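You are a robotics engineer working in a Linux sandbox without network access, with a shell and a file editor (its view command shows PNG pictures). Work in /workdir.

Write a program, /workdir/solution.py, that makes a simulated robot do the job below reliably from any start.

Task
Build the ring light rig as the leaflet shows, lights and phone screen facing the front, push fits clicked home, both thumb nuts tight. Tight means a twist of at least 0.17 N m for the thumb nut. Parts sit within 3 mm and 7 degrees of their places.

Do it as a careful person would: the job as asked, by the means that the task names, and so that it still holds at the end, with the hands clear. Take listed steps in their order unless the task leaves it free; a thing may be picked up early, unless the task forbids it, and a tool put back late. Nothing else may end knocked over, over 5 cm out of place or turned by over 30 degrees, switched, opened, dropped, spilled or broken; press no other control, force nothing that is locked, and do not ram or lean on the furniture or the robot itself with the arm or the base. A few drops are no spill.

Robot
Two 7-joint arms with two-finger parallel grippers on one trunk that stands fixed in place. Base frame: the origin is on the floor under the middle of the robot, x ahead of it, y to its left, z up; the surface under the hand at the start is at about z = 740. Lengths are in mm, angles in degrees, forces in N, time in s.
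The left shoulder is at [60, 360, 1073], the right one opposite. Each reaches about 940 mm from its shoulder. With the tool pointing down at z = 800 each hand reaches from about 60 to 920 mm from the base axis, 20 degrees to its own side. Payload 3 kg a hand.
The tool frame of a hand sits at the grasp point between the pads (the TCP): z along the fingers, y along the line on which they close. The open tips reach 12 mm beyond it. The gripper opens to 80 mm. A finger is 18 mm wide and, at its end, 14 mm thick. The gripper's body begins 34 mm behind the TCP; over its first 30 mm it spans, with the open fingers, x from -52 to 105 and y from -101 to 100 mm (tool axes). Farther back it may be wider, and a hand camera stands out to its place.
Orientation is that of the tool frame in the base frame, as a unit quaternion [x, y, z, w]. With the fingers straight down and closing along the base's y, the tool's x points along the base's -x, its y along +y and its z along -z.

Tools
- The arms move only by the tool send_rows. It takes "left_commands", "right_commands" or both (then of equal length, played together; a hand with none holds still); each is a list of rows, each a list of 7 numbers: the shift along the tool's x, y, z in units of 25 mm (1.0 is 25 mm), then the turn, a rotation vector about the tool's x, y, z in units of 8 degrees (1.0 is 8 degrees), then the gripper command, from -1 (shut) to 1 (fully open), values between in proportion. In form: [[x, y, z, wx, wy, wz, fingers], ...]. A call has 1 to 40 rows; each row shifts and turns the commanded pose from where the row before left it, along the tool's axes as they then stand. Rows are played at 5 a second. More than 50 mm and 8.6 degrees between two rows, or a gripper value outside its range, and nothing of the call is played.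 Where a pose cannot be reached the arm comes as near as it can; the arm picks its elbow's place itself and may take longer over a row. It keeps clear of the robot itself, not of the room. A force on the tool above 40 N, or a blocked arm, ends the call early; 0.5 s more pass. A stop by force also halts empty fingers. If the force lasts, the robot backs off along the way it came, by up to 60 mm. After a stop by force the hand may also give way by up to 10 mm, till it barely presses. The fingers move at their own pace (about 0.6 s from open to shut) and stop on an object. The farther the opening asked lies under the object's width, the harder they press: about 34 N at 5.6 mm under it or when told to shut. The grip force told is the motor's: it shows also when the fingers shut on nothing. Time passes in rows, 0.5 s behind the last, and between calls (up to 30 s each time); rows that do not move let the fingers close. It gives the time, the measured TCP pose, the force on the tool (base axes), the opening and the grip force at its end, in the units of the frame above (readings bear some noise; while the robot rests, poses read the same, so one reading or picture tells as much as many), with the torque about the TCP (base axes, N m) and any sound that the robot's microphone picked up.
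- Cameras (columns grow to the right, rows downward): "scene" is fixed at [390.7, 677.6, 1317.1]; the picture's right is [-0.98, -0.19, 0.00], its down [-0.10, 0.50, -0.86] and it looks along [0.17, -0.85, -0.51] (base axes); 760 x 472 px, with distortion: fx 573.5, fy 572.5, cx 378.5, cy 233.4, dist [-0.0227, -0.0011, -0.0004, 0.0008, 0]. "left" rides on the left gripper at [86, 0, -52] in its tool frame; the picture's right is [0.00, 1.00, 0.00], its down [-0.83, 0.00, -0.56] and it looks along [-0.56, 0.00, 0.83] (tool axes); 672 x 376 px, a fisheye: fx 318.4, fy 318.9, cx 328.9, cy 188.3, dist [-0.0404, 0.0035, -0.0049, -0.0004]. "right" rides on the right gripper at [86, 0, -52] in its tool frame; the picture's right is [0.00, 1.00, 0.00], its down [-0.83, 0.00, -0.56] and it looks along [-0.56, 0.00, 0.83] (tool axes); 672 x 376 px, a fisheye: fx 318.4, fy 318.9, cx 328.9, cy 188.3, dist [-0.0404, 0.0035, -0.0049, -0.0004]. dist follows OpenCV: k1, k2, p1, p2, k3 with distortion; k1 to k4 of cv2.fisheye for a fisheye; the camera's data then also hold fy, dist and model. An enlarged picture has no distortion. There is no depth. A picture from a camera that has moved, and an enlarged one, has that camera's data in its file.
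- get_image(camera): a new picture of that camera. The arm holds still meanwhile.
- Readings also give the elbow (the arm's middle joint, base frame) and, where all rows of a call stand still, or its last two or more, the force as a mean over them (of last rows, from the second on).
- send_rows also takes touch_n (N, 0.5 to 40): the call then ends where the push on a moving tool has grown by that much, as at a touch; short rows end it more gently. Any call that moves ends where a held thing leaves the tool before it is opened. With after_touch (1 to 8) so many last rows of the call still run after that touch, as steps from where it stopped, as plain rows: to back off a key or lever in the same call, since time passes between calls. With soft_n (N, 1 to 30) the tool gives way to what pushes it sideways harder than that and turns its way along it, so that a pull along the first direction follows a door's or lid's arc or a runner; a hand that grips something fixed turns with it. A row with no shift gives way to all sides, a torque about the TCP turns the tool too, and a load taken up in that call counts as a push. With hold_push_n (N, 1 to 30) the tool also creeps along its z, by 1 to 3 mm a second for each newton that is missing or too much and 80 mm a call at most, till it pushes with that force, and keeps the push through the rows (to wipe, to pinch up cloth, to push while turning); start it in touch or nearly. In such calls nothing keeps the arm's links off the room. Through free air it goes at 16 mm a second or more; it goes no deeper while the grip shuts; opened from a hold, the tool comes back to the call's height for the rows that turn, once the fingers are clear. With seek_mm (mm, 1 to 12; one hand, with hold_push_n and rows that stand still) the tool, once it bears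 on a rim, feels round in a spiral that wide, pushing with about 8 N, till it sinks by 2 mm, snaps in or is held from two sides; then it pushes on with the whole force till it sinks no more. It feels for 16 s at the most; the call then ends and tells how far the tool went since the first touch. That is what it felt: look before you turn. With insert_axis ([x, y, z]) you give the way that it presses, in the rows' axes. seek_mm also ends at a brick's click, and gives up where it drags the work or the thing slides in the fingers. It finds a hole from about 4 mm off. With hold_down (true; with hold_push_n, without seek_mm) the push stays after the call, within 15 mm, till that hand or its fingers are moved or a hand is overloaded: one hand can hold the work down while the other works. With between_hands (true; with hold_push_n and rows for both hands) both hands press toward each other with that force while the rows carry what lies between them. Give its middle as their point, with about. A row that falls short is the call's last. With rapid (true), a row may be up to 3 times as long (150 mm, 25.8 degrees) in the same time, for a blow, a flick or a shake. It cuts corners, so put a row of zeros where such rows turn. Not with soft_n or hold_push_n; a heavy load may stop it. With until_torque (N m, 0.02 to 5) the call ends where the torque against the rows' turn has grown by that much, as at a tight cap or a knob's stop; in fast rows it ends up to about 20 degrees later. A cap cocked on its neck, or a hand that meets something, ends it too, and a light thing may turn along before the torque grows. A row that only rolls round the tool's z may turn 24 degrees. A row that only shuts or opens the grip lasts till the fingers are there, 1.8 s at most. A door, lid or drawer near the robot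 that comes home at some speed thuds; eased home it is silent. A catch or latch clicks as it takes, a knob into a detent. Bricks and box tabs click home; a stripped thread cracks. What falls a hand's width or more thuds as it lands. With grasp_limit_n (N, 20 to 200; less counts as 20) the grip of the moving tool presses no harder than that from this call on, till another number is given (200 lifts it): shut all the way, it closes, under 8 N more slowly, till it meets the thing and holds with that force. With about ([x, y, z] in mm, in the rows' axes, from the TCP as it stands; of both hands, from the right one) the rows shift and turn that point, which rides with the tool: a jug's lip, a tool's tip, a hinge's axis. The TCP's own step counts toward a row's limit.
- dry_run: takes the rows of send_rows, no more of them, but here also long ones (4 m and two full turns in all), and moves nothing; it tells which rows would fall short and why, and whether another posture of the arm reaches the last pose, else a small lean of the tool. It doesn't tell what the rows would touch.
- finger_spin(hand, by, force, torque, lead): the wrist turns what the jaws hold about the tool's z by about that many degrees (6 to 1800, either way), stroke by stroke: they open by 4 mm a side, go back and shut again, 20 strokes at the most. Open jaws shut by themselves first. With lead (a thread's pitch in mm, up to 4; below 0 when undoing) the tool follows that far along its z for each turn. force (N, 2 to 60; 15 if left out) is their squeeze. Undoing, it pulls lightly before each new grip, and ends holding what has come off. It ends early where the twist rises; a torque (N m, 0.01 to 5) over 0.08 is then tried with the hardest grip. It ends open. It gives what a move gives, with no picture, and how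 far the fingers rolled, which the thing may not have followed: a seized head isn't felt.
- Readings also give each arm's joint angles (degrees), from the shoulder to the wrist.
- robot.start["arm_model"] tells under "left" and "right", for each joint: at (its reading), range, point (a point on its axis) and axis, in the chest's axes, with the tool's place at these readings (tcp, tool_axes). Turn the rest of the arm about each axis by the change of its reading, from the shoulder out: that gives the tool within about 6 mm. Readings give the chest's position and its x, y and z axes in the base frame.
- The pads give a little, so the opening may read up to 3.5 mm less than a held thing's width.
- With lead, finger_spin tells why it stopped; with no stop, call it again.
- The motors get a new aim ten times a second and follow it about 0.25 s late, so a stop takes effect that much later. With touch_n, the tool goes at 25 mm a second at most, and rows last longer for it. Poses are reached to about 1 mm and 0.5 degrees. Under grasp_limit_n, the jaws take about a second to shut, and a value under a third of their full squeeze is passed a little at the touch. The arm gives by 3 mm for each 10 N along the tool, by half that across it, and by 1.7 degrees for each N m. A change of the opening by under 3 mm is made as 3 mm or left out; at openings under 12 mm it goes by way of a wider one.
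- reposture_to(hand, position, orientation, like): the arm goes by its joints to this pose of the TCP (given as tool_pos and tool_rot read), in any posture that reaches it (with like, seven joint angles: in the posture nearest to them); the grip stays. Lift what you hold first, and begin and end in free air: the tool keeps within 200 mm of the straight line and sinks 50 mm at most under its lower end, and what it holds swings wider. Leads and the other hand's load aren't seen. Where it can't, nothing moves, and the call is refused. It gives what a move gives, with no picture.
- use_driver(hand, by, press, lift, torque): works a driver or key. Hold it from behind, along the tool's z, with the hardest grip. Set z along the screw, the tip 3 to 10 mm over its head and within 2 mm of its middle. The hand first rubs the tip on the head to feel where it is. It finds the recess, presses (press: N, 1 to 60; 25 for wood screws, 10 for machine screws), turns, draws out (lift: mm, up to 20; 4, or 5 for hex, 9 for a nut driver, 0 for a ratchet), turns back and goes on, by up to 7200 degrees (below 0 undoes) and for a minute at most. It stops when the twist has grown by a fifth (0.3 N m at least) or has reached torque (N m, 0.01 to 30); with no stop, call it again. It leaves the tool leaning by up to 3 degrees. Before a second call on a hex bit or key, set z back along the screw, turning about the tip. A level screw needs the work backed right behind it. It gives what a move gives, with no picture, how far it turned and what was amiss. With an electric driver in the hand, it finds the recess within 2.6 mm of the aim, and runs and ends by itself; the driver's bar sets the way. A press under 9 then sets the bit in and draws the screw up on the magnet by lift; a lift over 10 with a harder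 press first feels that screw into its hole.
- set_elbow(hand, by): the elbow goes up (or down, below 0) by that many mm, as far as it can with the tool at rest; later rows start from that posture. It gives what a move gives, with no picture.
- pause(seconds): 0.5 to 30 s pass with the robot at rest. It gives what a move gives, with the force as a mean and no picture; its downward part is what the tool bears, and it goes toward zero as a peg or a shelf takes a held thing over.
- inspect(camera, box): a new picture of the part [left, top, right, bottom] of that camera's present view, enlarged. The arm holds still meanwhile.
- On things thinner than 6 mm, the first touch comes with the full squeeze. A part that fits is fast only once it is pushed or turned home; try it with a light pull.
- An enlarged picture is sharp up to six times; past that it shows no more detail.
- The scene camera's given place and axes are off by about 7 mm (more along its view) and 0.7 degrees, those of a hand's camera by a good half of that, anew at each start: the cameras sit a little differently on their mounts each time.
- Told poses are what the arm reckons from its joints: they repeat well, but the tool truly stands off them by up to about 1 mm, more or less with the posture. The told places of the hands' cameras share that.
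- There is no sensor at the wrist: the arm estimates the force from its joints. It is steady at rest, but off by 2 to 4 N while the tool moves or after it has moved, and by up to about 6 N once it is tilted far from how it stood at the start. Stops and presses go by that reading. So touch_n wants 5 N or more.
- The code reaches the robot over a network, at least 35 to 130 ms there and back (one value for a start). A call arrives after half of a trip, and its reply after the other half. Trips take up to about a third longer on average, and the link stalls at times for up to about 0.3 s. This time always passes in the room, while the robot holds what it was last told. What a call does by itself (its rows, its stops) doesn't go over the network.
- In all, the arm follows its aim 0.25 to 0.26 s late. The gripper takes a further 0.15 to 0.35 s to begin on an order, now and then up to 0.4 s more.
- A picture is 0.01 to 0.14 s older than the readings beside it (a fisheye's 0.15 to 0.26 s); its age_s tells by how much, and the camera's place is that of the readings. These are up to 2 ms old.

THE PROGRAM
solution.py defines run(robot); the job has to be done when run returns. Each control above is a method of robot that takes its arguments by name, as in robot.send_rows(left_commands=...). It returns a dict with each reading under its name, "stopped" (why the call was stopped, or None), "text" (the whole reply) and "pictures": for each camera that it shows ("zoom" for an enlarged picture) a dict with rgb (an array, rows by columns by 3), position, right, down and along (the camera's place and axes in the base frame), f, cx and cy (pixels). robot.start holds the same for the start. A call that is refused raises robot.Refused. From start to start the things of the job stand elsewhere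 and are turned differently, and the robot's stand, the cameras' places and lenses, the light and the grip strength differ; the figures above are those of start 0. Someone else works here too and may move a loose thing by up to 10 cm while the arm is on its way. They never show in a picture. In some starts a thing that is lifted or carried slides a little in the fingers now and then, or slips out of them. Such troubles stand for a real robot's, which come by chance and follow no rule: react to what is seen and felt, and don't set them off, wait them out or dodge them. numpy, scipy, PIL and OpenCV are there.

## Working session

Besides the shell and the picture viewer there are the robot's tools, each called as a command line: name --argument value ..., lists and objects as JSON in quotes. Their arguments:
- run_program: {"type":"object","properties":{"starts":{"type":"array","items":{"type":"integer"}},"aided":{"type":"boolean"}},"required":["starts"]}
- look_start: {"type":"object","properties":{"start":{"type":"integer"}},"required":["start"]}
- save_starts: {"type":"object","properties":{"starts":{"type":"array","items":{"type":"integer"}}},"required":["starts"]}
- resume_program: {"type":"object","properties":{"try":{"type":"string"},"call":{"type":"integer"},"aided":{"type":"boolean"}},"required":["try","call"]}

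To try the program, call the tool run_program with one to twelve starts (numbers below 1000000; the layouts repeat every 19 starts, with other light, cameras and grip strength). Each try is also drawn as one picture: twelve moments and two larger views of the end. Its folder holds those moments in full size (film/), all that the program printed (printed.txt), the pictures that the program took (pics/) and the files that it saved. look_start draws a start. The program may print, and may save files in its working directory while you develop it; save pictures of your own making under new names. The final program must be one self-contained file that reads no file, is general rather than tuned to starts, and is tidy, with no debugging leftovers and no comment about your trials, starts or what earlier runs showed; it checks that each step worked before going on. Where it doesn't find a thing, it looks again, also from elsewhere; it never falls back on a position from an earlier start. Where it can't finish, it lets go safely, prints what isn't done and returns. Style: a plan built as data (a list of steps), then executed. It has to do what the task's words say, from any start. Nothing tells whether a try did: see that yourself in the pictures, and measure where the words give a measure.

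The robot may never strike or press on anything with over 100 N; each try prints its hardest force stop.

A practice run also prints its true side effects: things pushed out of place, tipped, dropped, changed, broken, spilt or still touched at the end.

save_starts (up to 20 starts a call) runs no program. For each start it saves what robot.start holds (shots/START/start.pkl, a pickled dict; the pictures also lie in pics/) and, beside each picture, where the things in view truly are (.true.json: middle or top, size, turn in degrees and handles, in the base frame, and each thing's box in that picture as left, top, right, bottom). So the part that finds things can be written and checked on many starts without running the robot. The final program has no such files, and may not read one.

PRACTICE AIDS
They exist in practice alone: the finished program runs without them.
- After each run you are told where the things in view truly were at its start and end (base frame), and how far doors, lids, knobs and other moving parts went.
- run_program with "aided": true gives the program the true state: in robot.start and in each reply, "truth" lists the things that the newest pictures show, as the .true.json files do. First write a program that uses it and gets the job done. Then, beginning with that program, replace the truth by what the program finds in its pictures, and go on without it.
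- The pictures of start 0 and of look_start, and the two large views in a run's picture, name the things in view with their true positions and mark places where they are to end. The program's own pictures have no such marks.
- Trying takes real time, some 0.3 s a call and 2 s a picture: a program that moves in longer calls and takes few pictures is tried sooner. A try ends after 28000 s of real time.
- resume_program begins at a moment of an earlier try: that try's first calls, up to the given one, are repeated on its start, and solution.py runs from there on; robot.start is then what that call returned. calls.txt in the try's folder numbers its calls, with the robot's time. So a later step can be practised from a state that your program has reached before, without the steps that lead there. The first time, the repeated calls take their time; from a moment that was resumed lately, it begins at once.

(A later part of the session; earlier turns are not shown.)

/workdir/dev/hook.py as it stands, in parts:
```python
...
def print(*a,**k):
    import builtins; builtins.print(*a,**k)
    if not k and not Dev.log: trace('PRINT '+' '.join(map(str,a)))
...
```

View /tmp/s120.png

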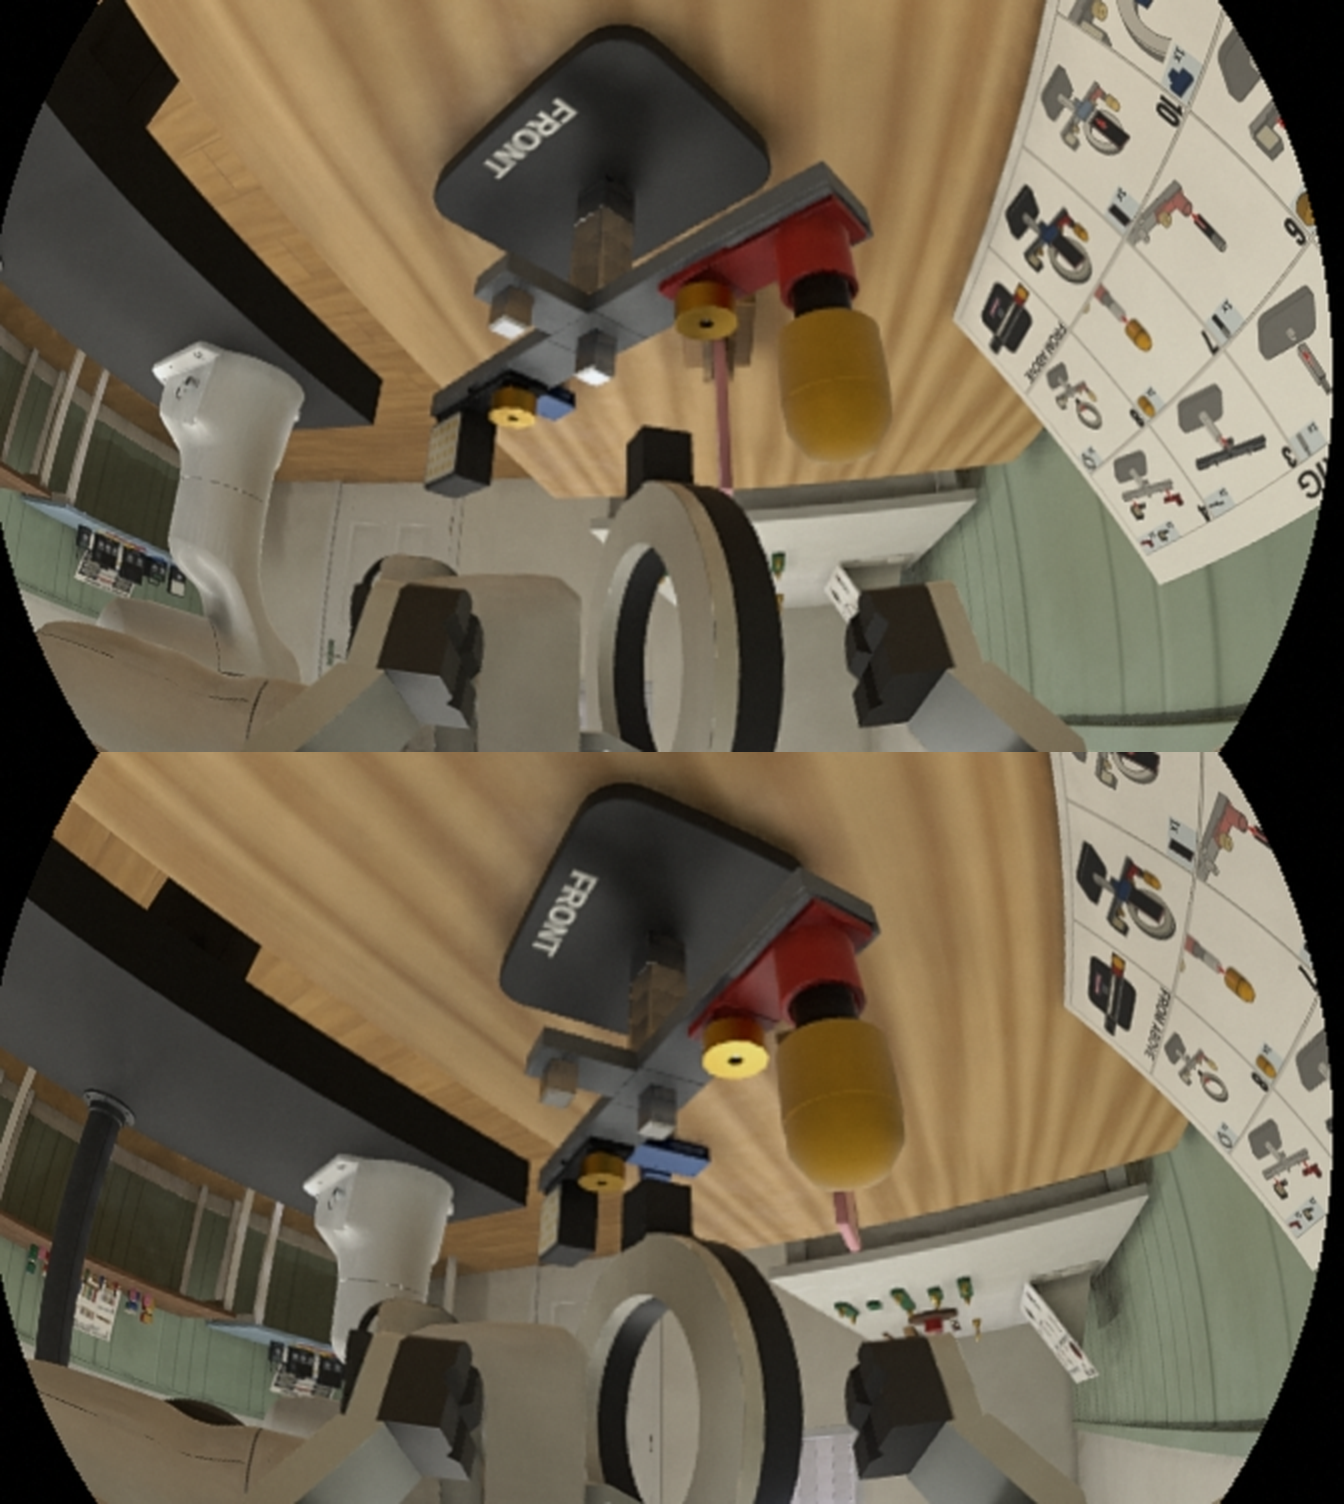

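```bash
cd /workdir && cp solution.py /tmp/final_solution.py && cp solution.py /workdir/final_backup.py && cat > solution.py <<'E'
def run(robot):
    s = robot.start
    for k in ("clock", "left_tool_pos", "right_tool_pos", "left_ft_force", "right_ft_force", "right_elbow", "left_elbow"):
        print(k, s.get(k))
    r = robot.get_image(camera="scene")
    for t in r.get("truth", []):
        n = t.get("name", "")
        if any(w in n for w in ("base", "fill", "ring", "foam")):
            print({k: v for k, v in t.items() if k not in ("box", "handles", "size")})
E
md5sum /tmp/final_solution.py
```

```text
c8eccc69ad253c8ecd0b148077df849e  /tmp/final_solution.py
```

resume_program --try "035_start120" --call 547 --aided true

```text
start 120: the program ran to its end; ended at 1213 s after 1 calls; force stops 0; side effects: rl ring is still touched; picture: runs/036_start120/film.png
truly, at the start (base frame, mm): weighted base middle [511.0, -158.0, 761.0], turned 79.0 degrees; cross bar middle [690.0, 64.0, 756.0], turned 89.0 degrees; microphone holder middle [463.0, 141.0, 756.0], turned 7.0 degrees; fill light middle [363.0, 167.0, 766.0], turned -99.0 degrees; pink phone middle [592.0, -354.0, 823.0], turned -95.0 degrees; square column middle [492.0, -310.0, 802.0], turned -69.0 degrees; thumb nut middle [346.0, -192.0, 748.0], turned 120.0 degrees; thumb nut middle [346.0, -266.0, 748.0], turned 35.0 degrees; microphone middle [361.0, -59.0, 751.0], turned -145.0 degrees; foam windshield middle [556.0, 23.0, 758.0], turned 168.0 degrees; ring light middle [567.0, -500.0, 752.0], turned -90.0 degrees; phone cradle middle [396.0, -432.0, 753.0], turned 122.0 degrees; phone rest middle [592.0, -354.0, 755.0], turned -95.0 degrees
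truly, at the end (base frame, mm): weighted base middle [564.0, -166.0, 761.0], turned -120.0 degrees; cross bar middle [552.0, -159.0, 866.0], turned -120.0 degrees; microphone holder middle [623.0, -86.0, 878.0], turned -120.0 degrees; fill light middle [521.0, -262.0, 888.0], turned -120.0 degrees; pink phone middle [592.0, -354.0, 823.0], turned -95.0 degrees; square column middle [573.0, -171.0, 822.0], turned -30.0 degrees; thumb nut middle [538.0, -232.0, 876.0], turned 111.0 degrees; thumb nut middle [608.0, -111.0, 876.0], turned 41.0 degrees; microphone middle [636.0, -64.0, 904.0], turned -59.0 degrees; foam windshield middle [636.0, -64.0, 936.0], turned -61.0 degrees; ring light middle [568.0, -500.0, 792.0], turned -90.0 degrees; phone cradle middle [396.0, -432.0, 753.0], turned 122.0 degrees; phone rest middle [592.0, -354.0, 755.0], turned -95.0 degrees; leaflet middle [896.0, -152.0, 873.0], turned -90.0 degrees
clock 1212.7
left_tool_pos [635.4, -64.3, 1009.1]
right_tool_pos [647.9, -500.9, 794.5]
left_ft_force [0.7, 1.3, -0.2]
right_ft_force [-0.6, 1.2, -2.3]
right_elbow [298.1, -424.0, 1287.1]
left_elbow [267.0, 231.1, 1290.0]
{'name': 'weighted base', 'centre': [564.0, -166.0, 761.0], 'yaw': -120.0, 'tilt': 0, 'foot_top_z': [740.0, 782.0]}
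{'name': 'fill light', 'centre': [521.0, -262.0, 888.0], 'yaw': -120.0, 'tilt': 0, 'foot_top_z': [862.0, 914.0]}
{'name': 'foam windshield', 'centre': [636.0, -64.0, 936.0], 'yaw': -61.0, 'tilt': 0, 'foot_top_z': [913.0, 959.0]}
{'name': 'ring light', 'centre': [568.0, -500.0, 792.0], 'yaw': -90.0, 'tilt': 90, 'foot_top_z': [780.0, 804.0]}
```

```bash
cd /workdir && md5sum /tmp/final_solution.py final_backup.py runs/035_start120/solution.py && wc -l solution.py && cat solution.py
```

```text
c8eccc69ad253c8ecd0b148077df849e  /tmp/final_solution.py
c8eccc69ad253c8ecd0b148077df849e  final_backup.py
c8eccc69ad253c8ecd0b148077df849e  runs/035_start120/solution.py
9 solution.py
def run(robot):
    s = robot.start
    for k in ("clock", "left_tool_pos", "right_tool_pos", "left_ft_force", "right_ft_force", "right_elbow", "left_elbow"):
        print(k, s.get(k))
    r = robot.get_image(camera="scene")
    for t in r.get("truth", []):
        n = t.get("name", "")
        if any(w in n for w in ("base", "fill", "ring", "foam")):
            print({k: v for k, v in t.items() if k not in ("box", "handles", "size")})
```

resume_program --try "035_start120" --call 550 --aided true

```text
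start 120: the program ran to its end; ended at 1222 s after 1 calls; force stops 0; side effects: rl ring is still touched; picture: runs/037_start120/film.png
truly, at the start (base frame, mm): weighted base middle [511.0, -158.0, 761.0], turned 79.0 degrees; cross bar middle [690.0, 64.0, 756.0], turned 89.0 degrees; microphone holder middle [463.0, 141.0, 756.0], turned 7.0 degrees; fill light middle [363.0, 167.0, 766.0], turned -99.0 degrees; pink phone middle [592.0, -354.0, 823.0], turned -95.0 degrees; square column middle [492.0, -310.0, 802.0], turned -69.0 degrees; thumb nut middle [346.0, -192.0, 748.0], turned 120.0 degrees; thumb nut middle [346.0, -266.0, 748.0], turned 35.0 degrees; microphone middle [361.0, -59.0, 751.0], turned -145.0 degrees; foam windshield middle [556.0, 23.0, 758.0], turned 168.0 degrees; ring light middle [567.0, -500.0, 752.0], turned -90.0 degrees; phone cradle middle [396.0, -432.0, 753.0], turned 122.0 degrees; phone rest middle [592.0, -354.0, 755.0], turned -95.0 degrees
truly, at the end (base frame, mm): weighted base middle [564.0, -166.0, 761.0], turned -120.0 degrees; cross bar middle [552.0, -159.0, 866.0], turned -120.0 degrees; microphone holder middle [623.0, -86.0, 878.0], turned -120.0 degrees; fill light middle [521.0, -262.0, 888.0], turned -120.0 degrees; pink phone middle [592.0, -354.0, 823.0], turned -95.0 degrees; square column middle [573.0, -171.0, 822.0], turned -30.0 degrees; thumb nut middle [538.0, -232.0, 876.0], turned 111.0 degrees; thumb nut middle [608.0, -111.0, 876.0], turned 41.0 degrees; microphone middle [636.0, -64.0, 904.0], turned -59.0 degrees; foam windshield middle [636.0, -64.0, 936.0], turned -61.0 degrees; ring light middle [568.0, -499.0, 942.0], turned -90.0 degrees; phone cradle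 middle [396.0, -432.0, 753.0], turned 122.0 degrees; phone rest middle [592.0, -354.0, 755.0], turned -95.0 degrees; leaflet middle [896.0, -152.0, 873.0], turned -90.0 degrees
clock 1222.3
left_tool_pos [379.8, 467.8, 1120.0]
right_tool_pos [647.8, -500.5, 944.2]
left_ft_force [0.8, 1.9, -0.3]
right_ft_force [-0.7, 0.6, 0.2]
right_elbow [229.9, -406.0, 1348.0]
left_elbow [-75.9, 323.0, 1367.2]
{'name': 'weighted base', 'centre': [564.0, -166.0, 761.0], 'yaw': -120.0, 'tilt': 0, 'foot_top_z': [740.0, 782.0]}
{'name': 'fill light', 'centre': [521.0, -262.0, 888.0], 'yaw': -120.0, 'tilt': 0, 'foot_top_z': [862.0, 914.0]}
{'name': 'foam windshield', 'centre': [636.0, -64.0, 936.0], 'yaw': -61.0, 'tilt': 0, 'foot_top_z': [913.0, 959.0]}
{'name': 'ring light', 'centre': [568.0, -499.0, 942.0], 'yaw': -90.0, 'tilt': 90, 'foot_top_z': [930.0, 954.0]}
```

resume_program --try "035_start120" --call 551 --aided true

```text
start 120: the program ran to its end; ended at 1226 s after 1 calls; force stops 0; side effects: rl ring is still touched; picture: runs/038_start120/film.png
truly, at the start (base frame, mm): weighted base middle [511.0, -158.0, 761.0], turned 79.0 degrees; cross bar middle [690.0, 64.0, 756.0], turned 89.0 degrees; microphone holder middle [463.0, 141.0, 756.0], turned 7.0 degrees; fill light middle [363.0, 167.0, 766.0], turned -99.0 degrees; pink phone middle [592.0, -354.0, 823.0], turned -95.0 degrees; square column middle [492.0, -310.0, 802.0], turned -69.0 degrees; thumb nut middle [346.0, -192.0, 748.0], turned 120.0 degrees; thumb nut middle [346.0, -266.0, 748.0], turned 35.0 degrees; microphone middle [361.0, -59.0, 751.0], turned -145.0 degrees; foam windshield middle [556.0, 23.0, 758.0], turned 168.0 degrees; ring light middle [567.0, -500.0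, 752.0], turned -90.0 degrees; phone cradle middle [396.0, -432.0, 753.0], turned 122.0 degrees; phone rest middle [592.0, -354.0, 755.0], turned -95.0 degrees
truly, at the end (base frame, mm): weighted base middle [536.0, -159.0, 761.0], turned -147.0 degrees; cross bar middle [528.0, -147.0, 866.0], turned -146.0 degrees; microphone holder middle [624.0, -112.0, 878.0], turned -146.0 degrees; fill light middle [455.0, -225.0, 888.0], turned -146.0 degrees; pink phone middle [592.0, -354.0, 823.0], turned -95.0 degrees; square column middle [542.0, -167.0, 822.0], turned -57.0 degrees; thumb nut middle [483.0, -206.0, 876.0], turned 85.0 degrees; thumb nut middle [600.0, -128.0, 876.0], turned 14.0 degrees; microphone middle [645.0, -98.0, 904.0], turned -85.0 degrees; foam windshield middle [645.0, -98.0, 936.0], turned -87.0 degrees; ring light middle [453.0, -174.0, 1008.0], turned -124.0 degrees; phone cradle middle [396.0, -432.0, 753.0], turned 122.0 degrees; phone rest middle [592.0, -354.0, 755.0], turned -95.0 degrees; leaflet middle [896.0, -152.0, 873.0], turned -90.0 degrees
clock 1225.6
left_tool_pos [379.9, 468.2, 1119.9]
right_tool_pos [516.7, -173.3, 1055.5]
left_ft_force [-0.2, 2.0, -1.1]
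right_ft_force [0.4, -0.1, 1.4]
right_elbow [121.9, -307.0, 1389.0]
left_elbow [-75.9, 323.0, 1368.2]
{'name': 'weighted base', 'centre': [536.0, -159.0, 761.0], 'yaw': -147.0, 'tilt': 0, 'foot_top_z': [740.0, 782.0]}
{'name': 'fill light', 'centre': [455.0, -225.0, 888.0], 'yaw': -146.0, 'tilt': 0, 'foot_top_z': [862.0, 914.0]}
{'name': 'foam windshield', 'centre': [645.0, -98.0, 936.0], 'yaw': -87.0, 'tilt': 0, 'foot_top_z': [913.0, 959.0]}
{'name': 'ring light', 'centre': [453.0, -174.0, 1008.0], 'yaw': -124.0, 'tilt': 54, 'foot_top_z': [901.0, 1115.0]}
```

```bash
cd /workdir && ls src dev && grep -n "def " src/*.py | grep -i -E "travel|path|route|clear|sweep|repost|carry|move" | head -40
```

```text
dev:
armlit.py
ba.py
ba0.pkl
ba0.py
ba1.pkl
ba1.py
base.py
build.py
c1.py
c2.py
c3.py
c4.py
c5.py
c6.py
costs.py
dims.py
e1.py
e2.py
e3.py
e4.py
e5.py
e6.py
e7.py
e8.py
g1.py
geometry_ba.py
head.py
hook.py
k1.py
k2.py
leafrow0.png
leafrow1.png
leafrow2.png
lib.py
lint.py
m1.png
m2.png
m3.png
m4.png
m5.png
mock.py
mont.py
o1.txt
o2.txt
ov.sh
pics.py
plot.py
real.py
st.py
sub.py
t1.py
t10.py
t11.py
t2.py
t3.py
t4.py
t5.py
t6.py
t7.py
t8.py
t9.py
tr.sh
tri.py
views_ba.py
x1.py
x2.py
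x3.py

src:
00_header.py
10_geometry.py
20_parts.py
30_views.py
35_finding.py
40_kinematics.py
50_cell.py
60_planning.py
65_looking.py
70_skills.py
80_plan.py
src/30_views.py:35:    def moved(self, twist):
src/30_views.py:131:    def match(self, moved, width):
src/35_finding.py:194:    def climb(self, poses, frames, moves):
src/40_kinematics.py:134:def clearance(centres, radii, obstacles, enough):
src/50_cell.py:63:    def move(self, *goals, step=25.0, swing=6.0, **options):
src/50_cell.py:76:    def reposture(self, goal, q, halvings=3):
src/60_planning.py:22:def leg_is_clear(arm, a, b, free_a, free_b):
src/60_planning.py:107:def travel(arm, goal, q):
src/60_planning.py:133:def sweep_poses(tools, sweep):
src/60_planning.py:139:def holds(arm, thing, places, grasps, sweep, lenient=False):
src/60_planning.py:235:def route(cell, task):
src/65_looking.py:232:def move_rig(cell, move):
src/70_skills.py:135:def let_go(arm, sweep):
src/70_skills.py:400:def best_holds(cell, part, tools, width, sweep):
src/70_skills.py:432:def hover_over(part, options, sweep):
src/70_skills.py:570:def clear_hands(cell):
src/80_plan.py:52:def carry_out(cell, plan):
```

```bash
cd /workdir && cp /tmp/final_solution.py solution.py && md5sum solution.py && cat src/40_kinematics.py
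```

```text
c8eccc69ad253c8ecd0b148077df849e  solution.py
# ---------------------------------------------------------------------------------------------
# Arm kinematics, for many postures at once
# ---------------------------------------------------------------------------------------------

class Kinematics:
    """One arm, built from the robot's own description of it."""

    EASY = np.array([0, 10, 0, 110, 0, 55, -45.0])
    STIFFNESS = np.array([0.3, 0.1, 1.0, 0.1, 0.6, 0.1, 0.15])

    def __init__(self, start, side):
        model = start["arm_model"][side]
        chest = pose(start["chest position"], np.transpose(start["chest axes"]))
        self.at = np.array(model["at"], float)
        self.low, self.high = np.array(model["range"], float).T
        self.point = apply(chest, np.array(model["point"], float))
        self.axis = unit(np.array(model["axis"], float) @ chest[:3, :3].T)
        self.tool = chest @ pose(model["tcp"], axes(model["tool_axes"][2], np.array(model["tool_axes"][1], float)))
        self.cross = np.array([np.cross(a, np.eye(3)).T for a in self.axis])
        self.shoulder = self.point[1]
        p, a, tool = self.point, self.axis, self.tool[:3, 2]
        forearm = a[4] * np.sign(a[4] @ (p[4] - p[3]))
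        rods = [(0, p[0] - 200 * Z, p[0], 85), (0, p[1] - 60 * a[1], p[1] + 60 * a[1], 70), (1, p[1], p[2], 66),
                (2, p[3] - 55 * a[3], p[3] + 55 * a[3], 66), (3, p[4] - 385 * forearm, p[4] - 200 * forearm, 62),
                (4, p[5] - 75 * a[5], p[5] + 75 * a[5], 52), (5, p[5], p[6] - 107 * tool, 52),
                (5, p[6] - 140 * tool, p[6] - 70 * tool, 48)]
        rods += [(4, p[5] + 80 * side * a[5], p[5] + 25 * side * a[5] - 200 * forearm, 45) for side in (-1, 1)]
        strings = [chain(rod[1:]) for rod in rods]
        self.ball_centre, self.ball_radius = joined(*strings)
        self.ball_link = np.concatenate([[rod[0]] * len(radii) for rod, (_, radii) in zip(rods, strings)])

    def links(self, q):
        """How each of the seven links has moved since the described posture: shape (n, 7, 4, 4)."""
        angle = np.radians(np.atleast_2d(q) - self.at)[..., None, None]
        R = np.eye(3) + np.sin(angle) * self.cross + (1 - np.cos(angle)) * (self.cross @ self.cross)
        T = np.zeros(R.shape[:2] + (4, 4))
        T[..., :3, :3], T[..., 3, 3] = R, 1
        T[..., :3, 3] = self.point - (R @ self.point[..., None])[..., 0]
        for k in range(1, 7):
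            T[:, k] = T[:, k - 1] @ T[:, k]
        return T

    def forward(self, q):
        return self.links(q)[:, 6] @ self.tool

    def solve(self, goals, q, rounds=30, relax=0.25):
        """Damped least squares from the postures q toward the goals; gives postures and which of them arrived."""
        q = np.array(np.broadcast_to(q, (len(goals), 7)), float)
        low, high = self.low + 3, self.high - 3
        low[3] = 32
        for k in range(rounds):
            T = self.links(q)
            tool = T[:, 6] @ self.tool
            spin = rotation_vectors(goals[:, :3, :3] @ tool[:, :3, :3].transpose(0, 2, 1))
            error = np.hstack([(goals[:, :3, 3] - tool[:, :3, 3]) / 300, spin])
            size = np.linalg.norm(error, axis=1, keepdims=True)
            if k == rounds - 1:
                break
            axis = (T[..., :3, :3] @ self.axis[..., None])[..., 0]
            point = (T[..., :3, :3] @ self.point[..., None])[..., 0] + T[..., :3, 3]
            J = np.concatenate([np.cross(axis, tool[:, None, :3, 3] - point) / 300, axis], 2).transpose(0, 2, 1)
            stiffness = self.STIFFNESS + np.clip(1 - np.minimum(q - low, high - q) / 20, 0, 1)
            pull = np.radians(self.EASY - q) * stiffness * relax * (k < rounds - 6)
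            error = error * np.minimum(1, 0.6 / np.maximum(size, 1e-9)) - (J @ pull[..., None])[..., 0]
            free = np.ones_like(q)
            for _ in range(2):
                weighted = J * free[:, None]
                gram = weighted @ J.transpose(0, 2, 1) + (1e-4 + 0.02 * np.minimum(size, 1)[..., None]) * np.eye(6)
                toward = weighted.transpose(0, 2, 1) @ np.linalg.solve(gram, error[..., None])
                step = np.degrees(pull + toward[..., 0])
                free = np.where((q + step < low) | (q + step > high), 0.02, free)
            q = np.clip(q + step, low, high)
        return q, size[:, 0] < 0.003

    def postures(self, goals):
        """For each goal the easiest posture that reaches it, and its strain (infinite if there is none)."""
        goals = np.asarray(goals)
        best, cost = np.tile(self.EASY, (len(goals), 1)), np.full(len(goals), np.inf)
        wrist = goals[:, :3, 3] - 207 * goals[:, :3, 2]
        near = np.flatnonzero(np.linalg.norm(wrist - self.shoulder, axis=1) < 810)
        seeds = [(0, 0, 40), (0, 0, -130), (40, -80, -45), (-40, 80, -45), (40, -80, -170), (-40, 80, 80)]
        for k, (third, fifth, last) in enumerate(seeds):
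            todo = near if k < 2 else near[cost[near] > 2]
            if len(todo):
                q, reached = self.solve(goals[todo], np.array([0, 15, third, 105, fifth, 50, last], float))
                strain = np.where(reached, self.strain(q), np.inf)
                better = strain < cost[todo]
                best[todo[better]], cost[todo[better]] = q[better], strain[better]
        return best, cost

    def strain(self, q):
        """Grows near the joints' limits, with the arm stretched out and with the elbow swung aside."""
        room = np.minimum(q - self.low, self.high - q)
        return (3 * np.sum(np.clip(1 - room / 25, 0, 1) ** 2, -1) + 3 * np.clip((58 - q[..., 3]) / 25, 0, 2) ** 2
                + (q[..., 2] / 80) ** 2 + (q[..., 4] / 130) ** 2)

    def balls(self, q):
        """Balls that cover the arm from its foot to its wrist, for each posture."""
        T = self.links(q)[:, self.ball_link]
        return (T[..., :3, :3] @ self.ball_centre[..., None])[..., 0] + T[..., :3, 3], self.ball_radius


def chain(*rods):
    """Centres and radii of balls strung along rods (one end, other end, radius)."""
    balls = []
    for a, b, radius in rods:
        count = 1 + int(np.ceil(np.linalg.norm(np.subtract(a, b)) / max(0.9 * radius, 6)))
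        balls += [np.r_[centre, radius] for centre in np.linspace(a, b, count)]
    return np.array(balls)[:, :3], np.array(balls)[:, 3]


FINGER = chain(*[((x, y, 10), (x, y, -8), 2) for x in (-7, 7) for y in (2, 11)],
               ((0, 7, 5), (0, 8, -7), 7), ((0, 13, -16), (0, 17, -30), 10.5))
PALM = chain(*[((0, -83, z), (0, 83, z), 21) for z in (-55, -87)],
             *[((x, -95, -41), (x, 95, -41), 7) for x in (-13, 13)],
             *[((-42, y, -52), (-42, y, -68), 12) for y in (-7, 7)],
             ((0, 0, -125), (0, 0, -160), 47), ((0, -68, -128), (0, 68, -128), 33),
             ((30, 0, -95), (70, 0, -78), 12), ((91, 0, -63), (91, 0, -63), 23))
CAMERA = pose((86, 0, -52), axes((-0.561, 0, 0.828), -np.array([0.828, 0, 0.561])))


def hand_balls(tools, openings):
    """Balls that cover the hand, for each tool pose and opening."""
    tools = np.reshape(tools, (-1, 4, 4))
    finger = FINGER[0] + np.multiply.outer(np.broadcast_to(openings, len(tools)) / 2, Y)[:, None]
    local = np.concatenate([finger, finger * (1, -1, 1), np.broadcast_to(PALM[0], (len(tools), *PALM[0].shape))], 1)
    return apply(tools, local), np.r_[FINGER[1], FINGER[1], PALM[1]]


def joined(*balls):
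    return np.concatenate([centres for centres, _ in balls], -2), np.concatenate([radii for _, radii in balls])


def clearance(centres, radii, obstacles, enough):
    """For each set of balls its distance from the nearest of the placed shapes, but no more than enough."""
    least = np.full(len(centres), float(enough))
    if not len(centres):
        return least
    low, high = (centres - radii[:, None]).min(1) - enough, (centres + radii[:, None]).max(1) + enough
    for shape, T in obstacles:
        corners = apply(T, shape.points)
        sets = np.flatnonzero(np.all((low < corners.max(0)) & (high > corners.min(0)), 1))
        local = apply(inverse(T), centres[sets].reshape(-1, 3)).reshape(len(sets), len(radii), 3)
        outside = np.linalg.norm(np.maximum(np.maximum(shape.low - local, local - shape.high), 0), axis=2)
        row, ball = np.nonzero(outside - radii < enough)
        if len(row):
            distance = shape.distance(local[row, ball])
            distance = np.where(distance > 0, np.maximum(distance, outside[row, ball]), distance)
            np.minimum.at(least, sets[row], distance - radii[ball])
    return least


def ball_gap(centres, radii, other):
    """For each set of balls its distance from one other set."""
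    low, high = (other[0] - other[1][:, None]).min(0), (other[0] + other[1][:, None]).max(0)
    outside = np.linalg.norm(np.maximum(np.maximum(low - centres, centres - high), 0), axis=2) - radii
    row, ball = np.nonzero(outside < 60)
    least = np.full(len(centres), 60.0)
    for part in np.array_split(np.arange(len(row)), 1 + len(row) // 20000):
        gaps = (cdist(centres[row[part], ball[part]], other[0]) - other[1]).min(1) - radii[ball[part]]
        np.minimum.at(least, row[part], gaps)
    return least
```

```bash
cd /workdir && cat src/50_cell.py
```

```text
# ---------------------------------------------------------------------------------------------
# The robot, and what it believes about the room
# ---------------------------------------------------------------------------------------------

class Thing:
    """A thing in the room. Its pose is None for as long as it is not known. Once mounted it is part of the rig,
    and once clicked or captive it cannot fall off again."""

    def __init__(self, name, kind):
        self.name, self.kind, self.pose = name, kind, None
        self.mounted = self.clicked = self.captive = False
        self.bad_grasps = []


class Arm:
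    """One arm with its hand and camera. While it holds a load, `grasp` is the tool's pose in the load's frame,
    and `sure` tells whether that can be trusted."""

    def __init__(self, cell, side):
        self.cell, self.side, self.model = cell, side, Kinematics(cell.reading, side)
        self.mount, self.wood = np.eye(4), None
        self.wide = View(cell.reading["pictures"][side], side, self.mount, None, np.zeros(3))
        self.opening, self.load, self.grasp, self.held_width, self.sure = 80.0, None, None, 0.0, True

    def read(self, name):
        return np.array(self.cell.reading[f"{self.side}_{name}"], float)

    @property
    def other(self):
        return self.cell.arms[1 - SIDES.index(self.side)]

    @property
    def tool(self):
        return pose(self.read("tool_pos"), Rotation.from_quat(self.read("tool_rot")).as_matrix())

    @property
    def joints(self):
        return self.read("joint angles")

    @property
    def width(self):
        return float(self.read("grip_width"))

    def balls(self, q=None, tools=None):
        """The balls of arm and hand in these postures, or in the present one."""
        if q is None:
            centres, radii = self.balls(self.joints[None], self.tool)
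            return centres[0], radii
        return joined(self.model.balls(q), hand_balls(self.model.forward(q) if tools is None else tools, self.width))

    def rows(self, goals, step, swing):
        """Rows that take the tool along straight lines through these poses."""
        rows, now = [], self.tool
        for goal in goals:
            twist = to_twist(inverse(now) @ goal)
            count = int(np.ceil(max(np.linalg.norm(twist[:3]) / step, np.linalg.norm(twist[3:]) / swing, 0.1)))
            for k in range(count):
                along = twist[:3] @ turn(twist[3:] * k / count)[:3, :3]
                rows.append([*along / count / 25, *twist[3:] / count / 8, self.opening / 40 - 1])
            now = goal
        return np.array(rows).tolist()

    def move(self, *goals, step=25.0, swing=6.0, **options):
        """Moves through these poses; tells whether it was stopped on the way."""
        rows = self.rows(goals, step, swing)
        for first in range(0, len(rows), 40):
            if self.cell.call("send_rows", **{f"{self.side}_commands": rows[first:first + 40]}, **options)["stopped"]:
                return not self.cell.false_alarm() or self.move(goals[-1], step=step, swing=swing, **options)
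        return False

    def glide(self, *goals, step=25.0):
        """Moves through poses that should be in free air."""
        if self.move(*goals, step=step):
            raise Trouble(f"the {self.side} arm was stopped: {self.cell.reading['stopped']}")

    def reposture(self, goal, q, halvings=3):
        """Turns the joints to a posture; in two halves if the robot refuses to go there at once."""
        try:
            self.cell.call("reposture_to", hand=self.side, position=goal[:3, 3].tolist(), like=q.tolist(),
                           orientation=Rotation.from_matrix(goal[:3, :3]).as_quat().tolist())
        except Refusal:
            if not halvings:
                raise
            middle = (self.joints + q) / 2
            self.reposture(self.model.forward(middle)[0], middle, halvings - 1)
            self.reposture(goal, q, halvings - 1)
        if self.cell.false_alarm():
            self.reposture(goal, q, halvings)
        if self.cell.reading["stopped"]:
            raise Trouble(f"the {self.side} arm was stopped: {self.cell.reading['stopped']}")

    def grip(self, opening):
        self.opening = float(np.clip(opening, 0, 80))
        self.move(self.tool)

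    def take(self, thing, grasp, width):
        """Shuts the fingers on a thing that is this wide between them; on a soft one so little that it stays round."""
        if thing.kind.soft:
            self.grip(width)
        self.grip(width - 3.8 if thing.kind.soft else 0)
        force, give = (0.25, 8) if thing.kind.soft else (3, 5)
        if self.read("finger_force") < force or not width - give < self.width < width + 3:
            missed = self.width
            self.grip(width + 16)
            raise Trouble(f"the fingers shut to {missed:.0f} mm and did not find the {thing.name}")
        self.load, self.grasp, self.held_width, self.sure = thing, grasp, self.width, True
        thing.mounted = False

    def release(self, opening):
        self.load = None
        self.grip(opening)

    def look(self, points=None):
        """A picture of the hand's camera: the whole view, or enlarged around these points."""
        self.cell.rest()
        if points is None:
            return self.view(self.cell.ask("get_image", camera=self.side)["pictures"][self.side])
        pixels = self.wide.pixels(apply(inverse(self.tool @ CAMERA @ self.mount), points))
        low, high = np.clip(pixels.min(0), 0, self.wide.size), np.clip(pixels.max(0), 0, self.wide.size)
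        half = np.clip(np.max(high - low) / 2 + 8, 56, 180)
        middle = np.clip((low + high) / 2, half, self.wide.size - half)
        box = np.r_[middle - half, middle + half].round().astype(int).tolist()
        return self.view(self.cell.ask("inspect", camera=self.side, box=box)["pictures"]["zoom"])

    def view(self, picture):
        return View(picture, self.side, self.mount, joined(self.balls(), self.other.balls()), self.wood)


class Cell:
    """The robot at its table."""

    def __init__(self, robot, things):
        self.robot, self.reading, self.things = robot, robot.start, things
        self.moving = self.popped = self.thudded = False
        self.clicks, self.rng = 0, np.random.default_rng(0)
        self.arms = [Arm(self, side) for side in SIDES]
        self.table = np.array([(300.0, -950.0), (1000.0, 550.0)])
        self.unexplored = [(Shape([box((300, 1000), (-950, 550), (TABLE, 910), "wood"),
                                   box((760, 1000), (-600, 300), (TABLE, 1010), "wood")], step=100), np.eye(4))]

    def ask(self, control, **arguments):
        """Calls the robot and takes note of the sounds that it has heard."""
        try:
            reply = getattr(self.robot, control)(**arguments)
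        except self.robot.Refused as refusal:
            raise Refusal(f"the robot refused: {refusal}") from None
        heard = str(reply.get("heard"))
        if reply.get("heard") and control in ("pause", "get_image", "inspect"): trace(f"{control} HEARD {heard}")  # dev
        self.clicks += "snap" in heard
        self.popped |= "pop" in heard
        self.thudded |= "thud" in heard
        return reply

    def call(self, control, **arguments):
        """Has the robot move or pause, and keeps track of what its hands hold."""
        self.reading, self.moving = self.ask(control, **arguments), control != "pause"
        trace_call(self, control, arguments)  # dev
        for arm in self.arms:
            load = arm.load
            if load and not load.kind.soft and (arm.read("finger_force") < 3 or arm.width < 0.6 * arm.held_width - 1):
                arm.load = load.pose = None
                raise Trouble(f"the {load.name} slipped out of the fingers")
            if load:
                load.pose = arm.tool @ inverse(arm.grasp)
        return self.reading

    def false_alarm(self):
        """Whether the last call ended only for a loss that is already known, or a soft load that is hard to feel."""
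        return "left the tool" in str(self.reading["stopped"])

    def rest(self):
        if self.moving:
            self.call("pause", seconds=0.5)

    def placed(self, skip=()):
        return [thing for thing in self.things.values() if thing.pose is not None and thing not in skip]

    def rig(self, skip=()):
        return [thing for thing in self.placed(skip) if thing.mounted]

    def missing(self):
        return [thing for thing in self.things.values() if thing.pose is None and thing.name != "phone rest"]

    def holder(self, thing):
        return next((arm for arm in self.arms if arm.load is thing), None)

    def shapes(self, skip=()):
        return [(thing.kind.hull, thing.pose) for thing in self.placed(skip)]

    def obstacles(self, skip=()):
        return self.shapes(skip) + self.unexplored

    def room(self, centres, radii, skip=(), enough=15):
        """For each set of balls its distance from the things and from the wall behind the table."""
        wall = np.min(self.table[1, 0] - centres[..., 0] - radii, 1)
        return np.minimum(wall, clearance(centres, radii, self.obstacles(skip), enough))


def above_table(centres, radii):
    return np.min(centres[..., 2] - radii, 1) - TABLE


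def before_robot(centres, radii):
    return np.min(centres[..., 0] - radii, 1) - 170
```

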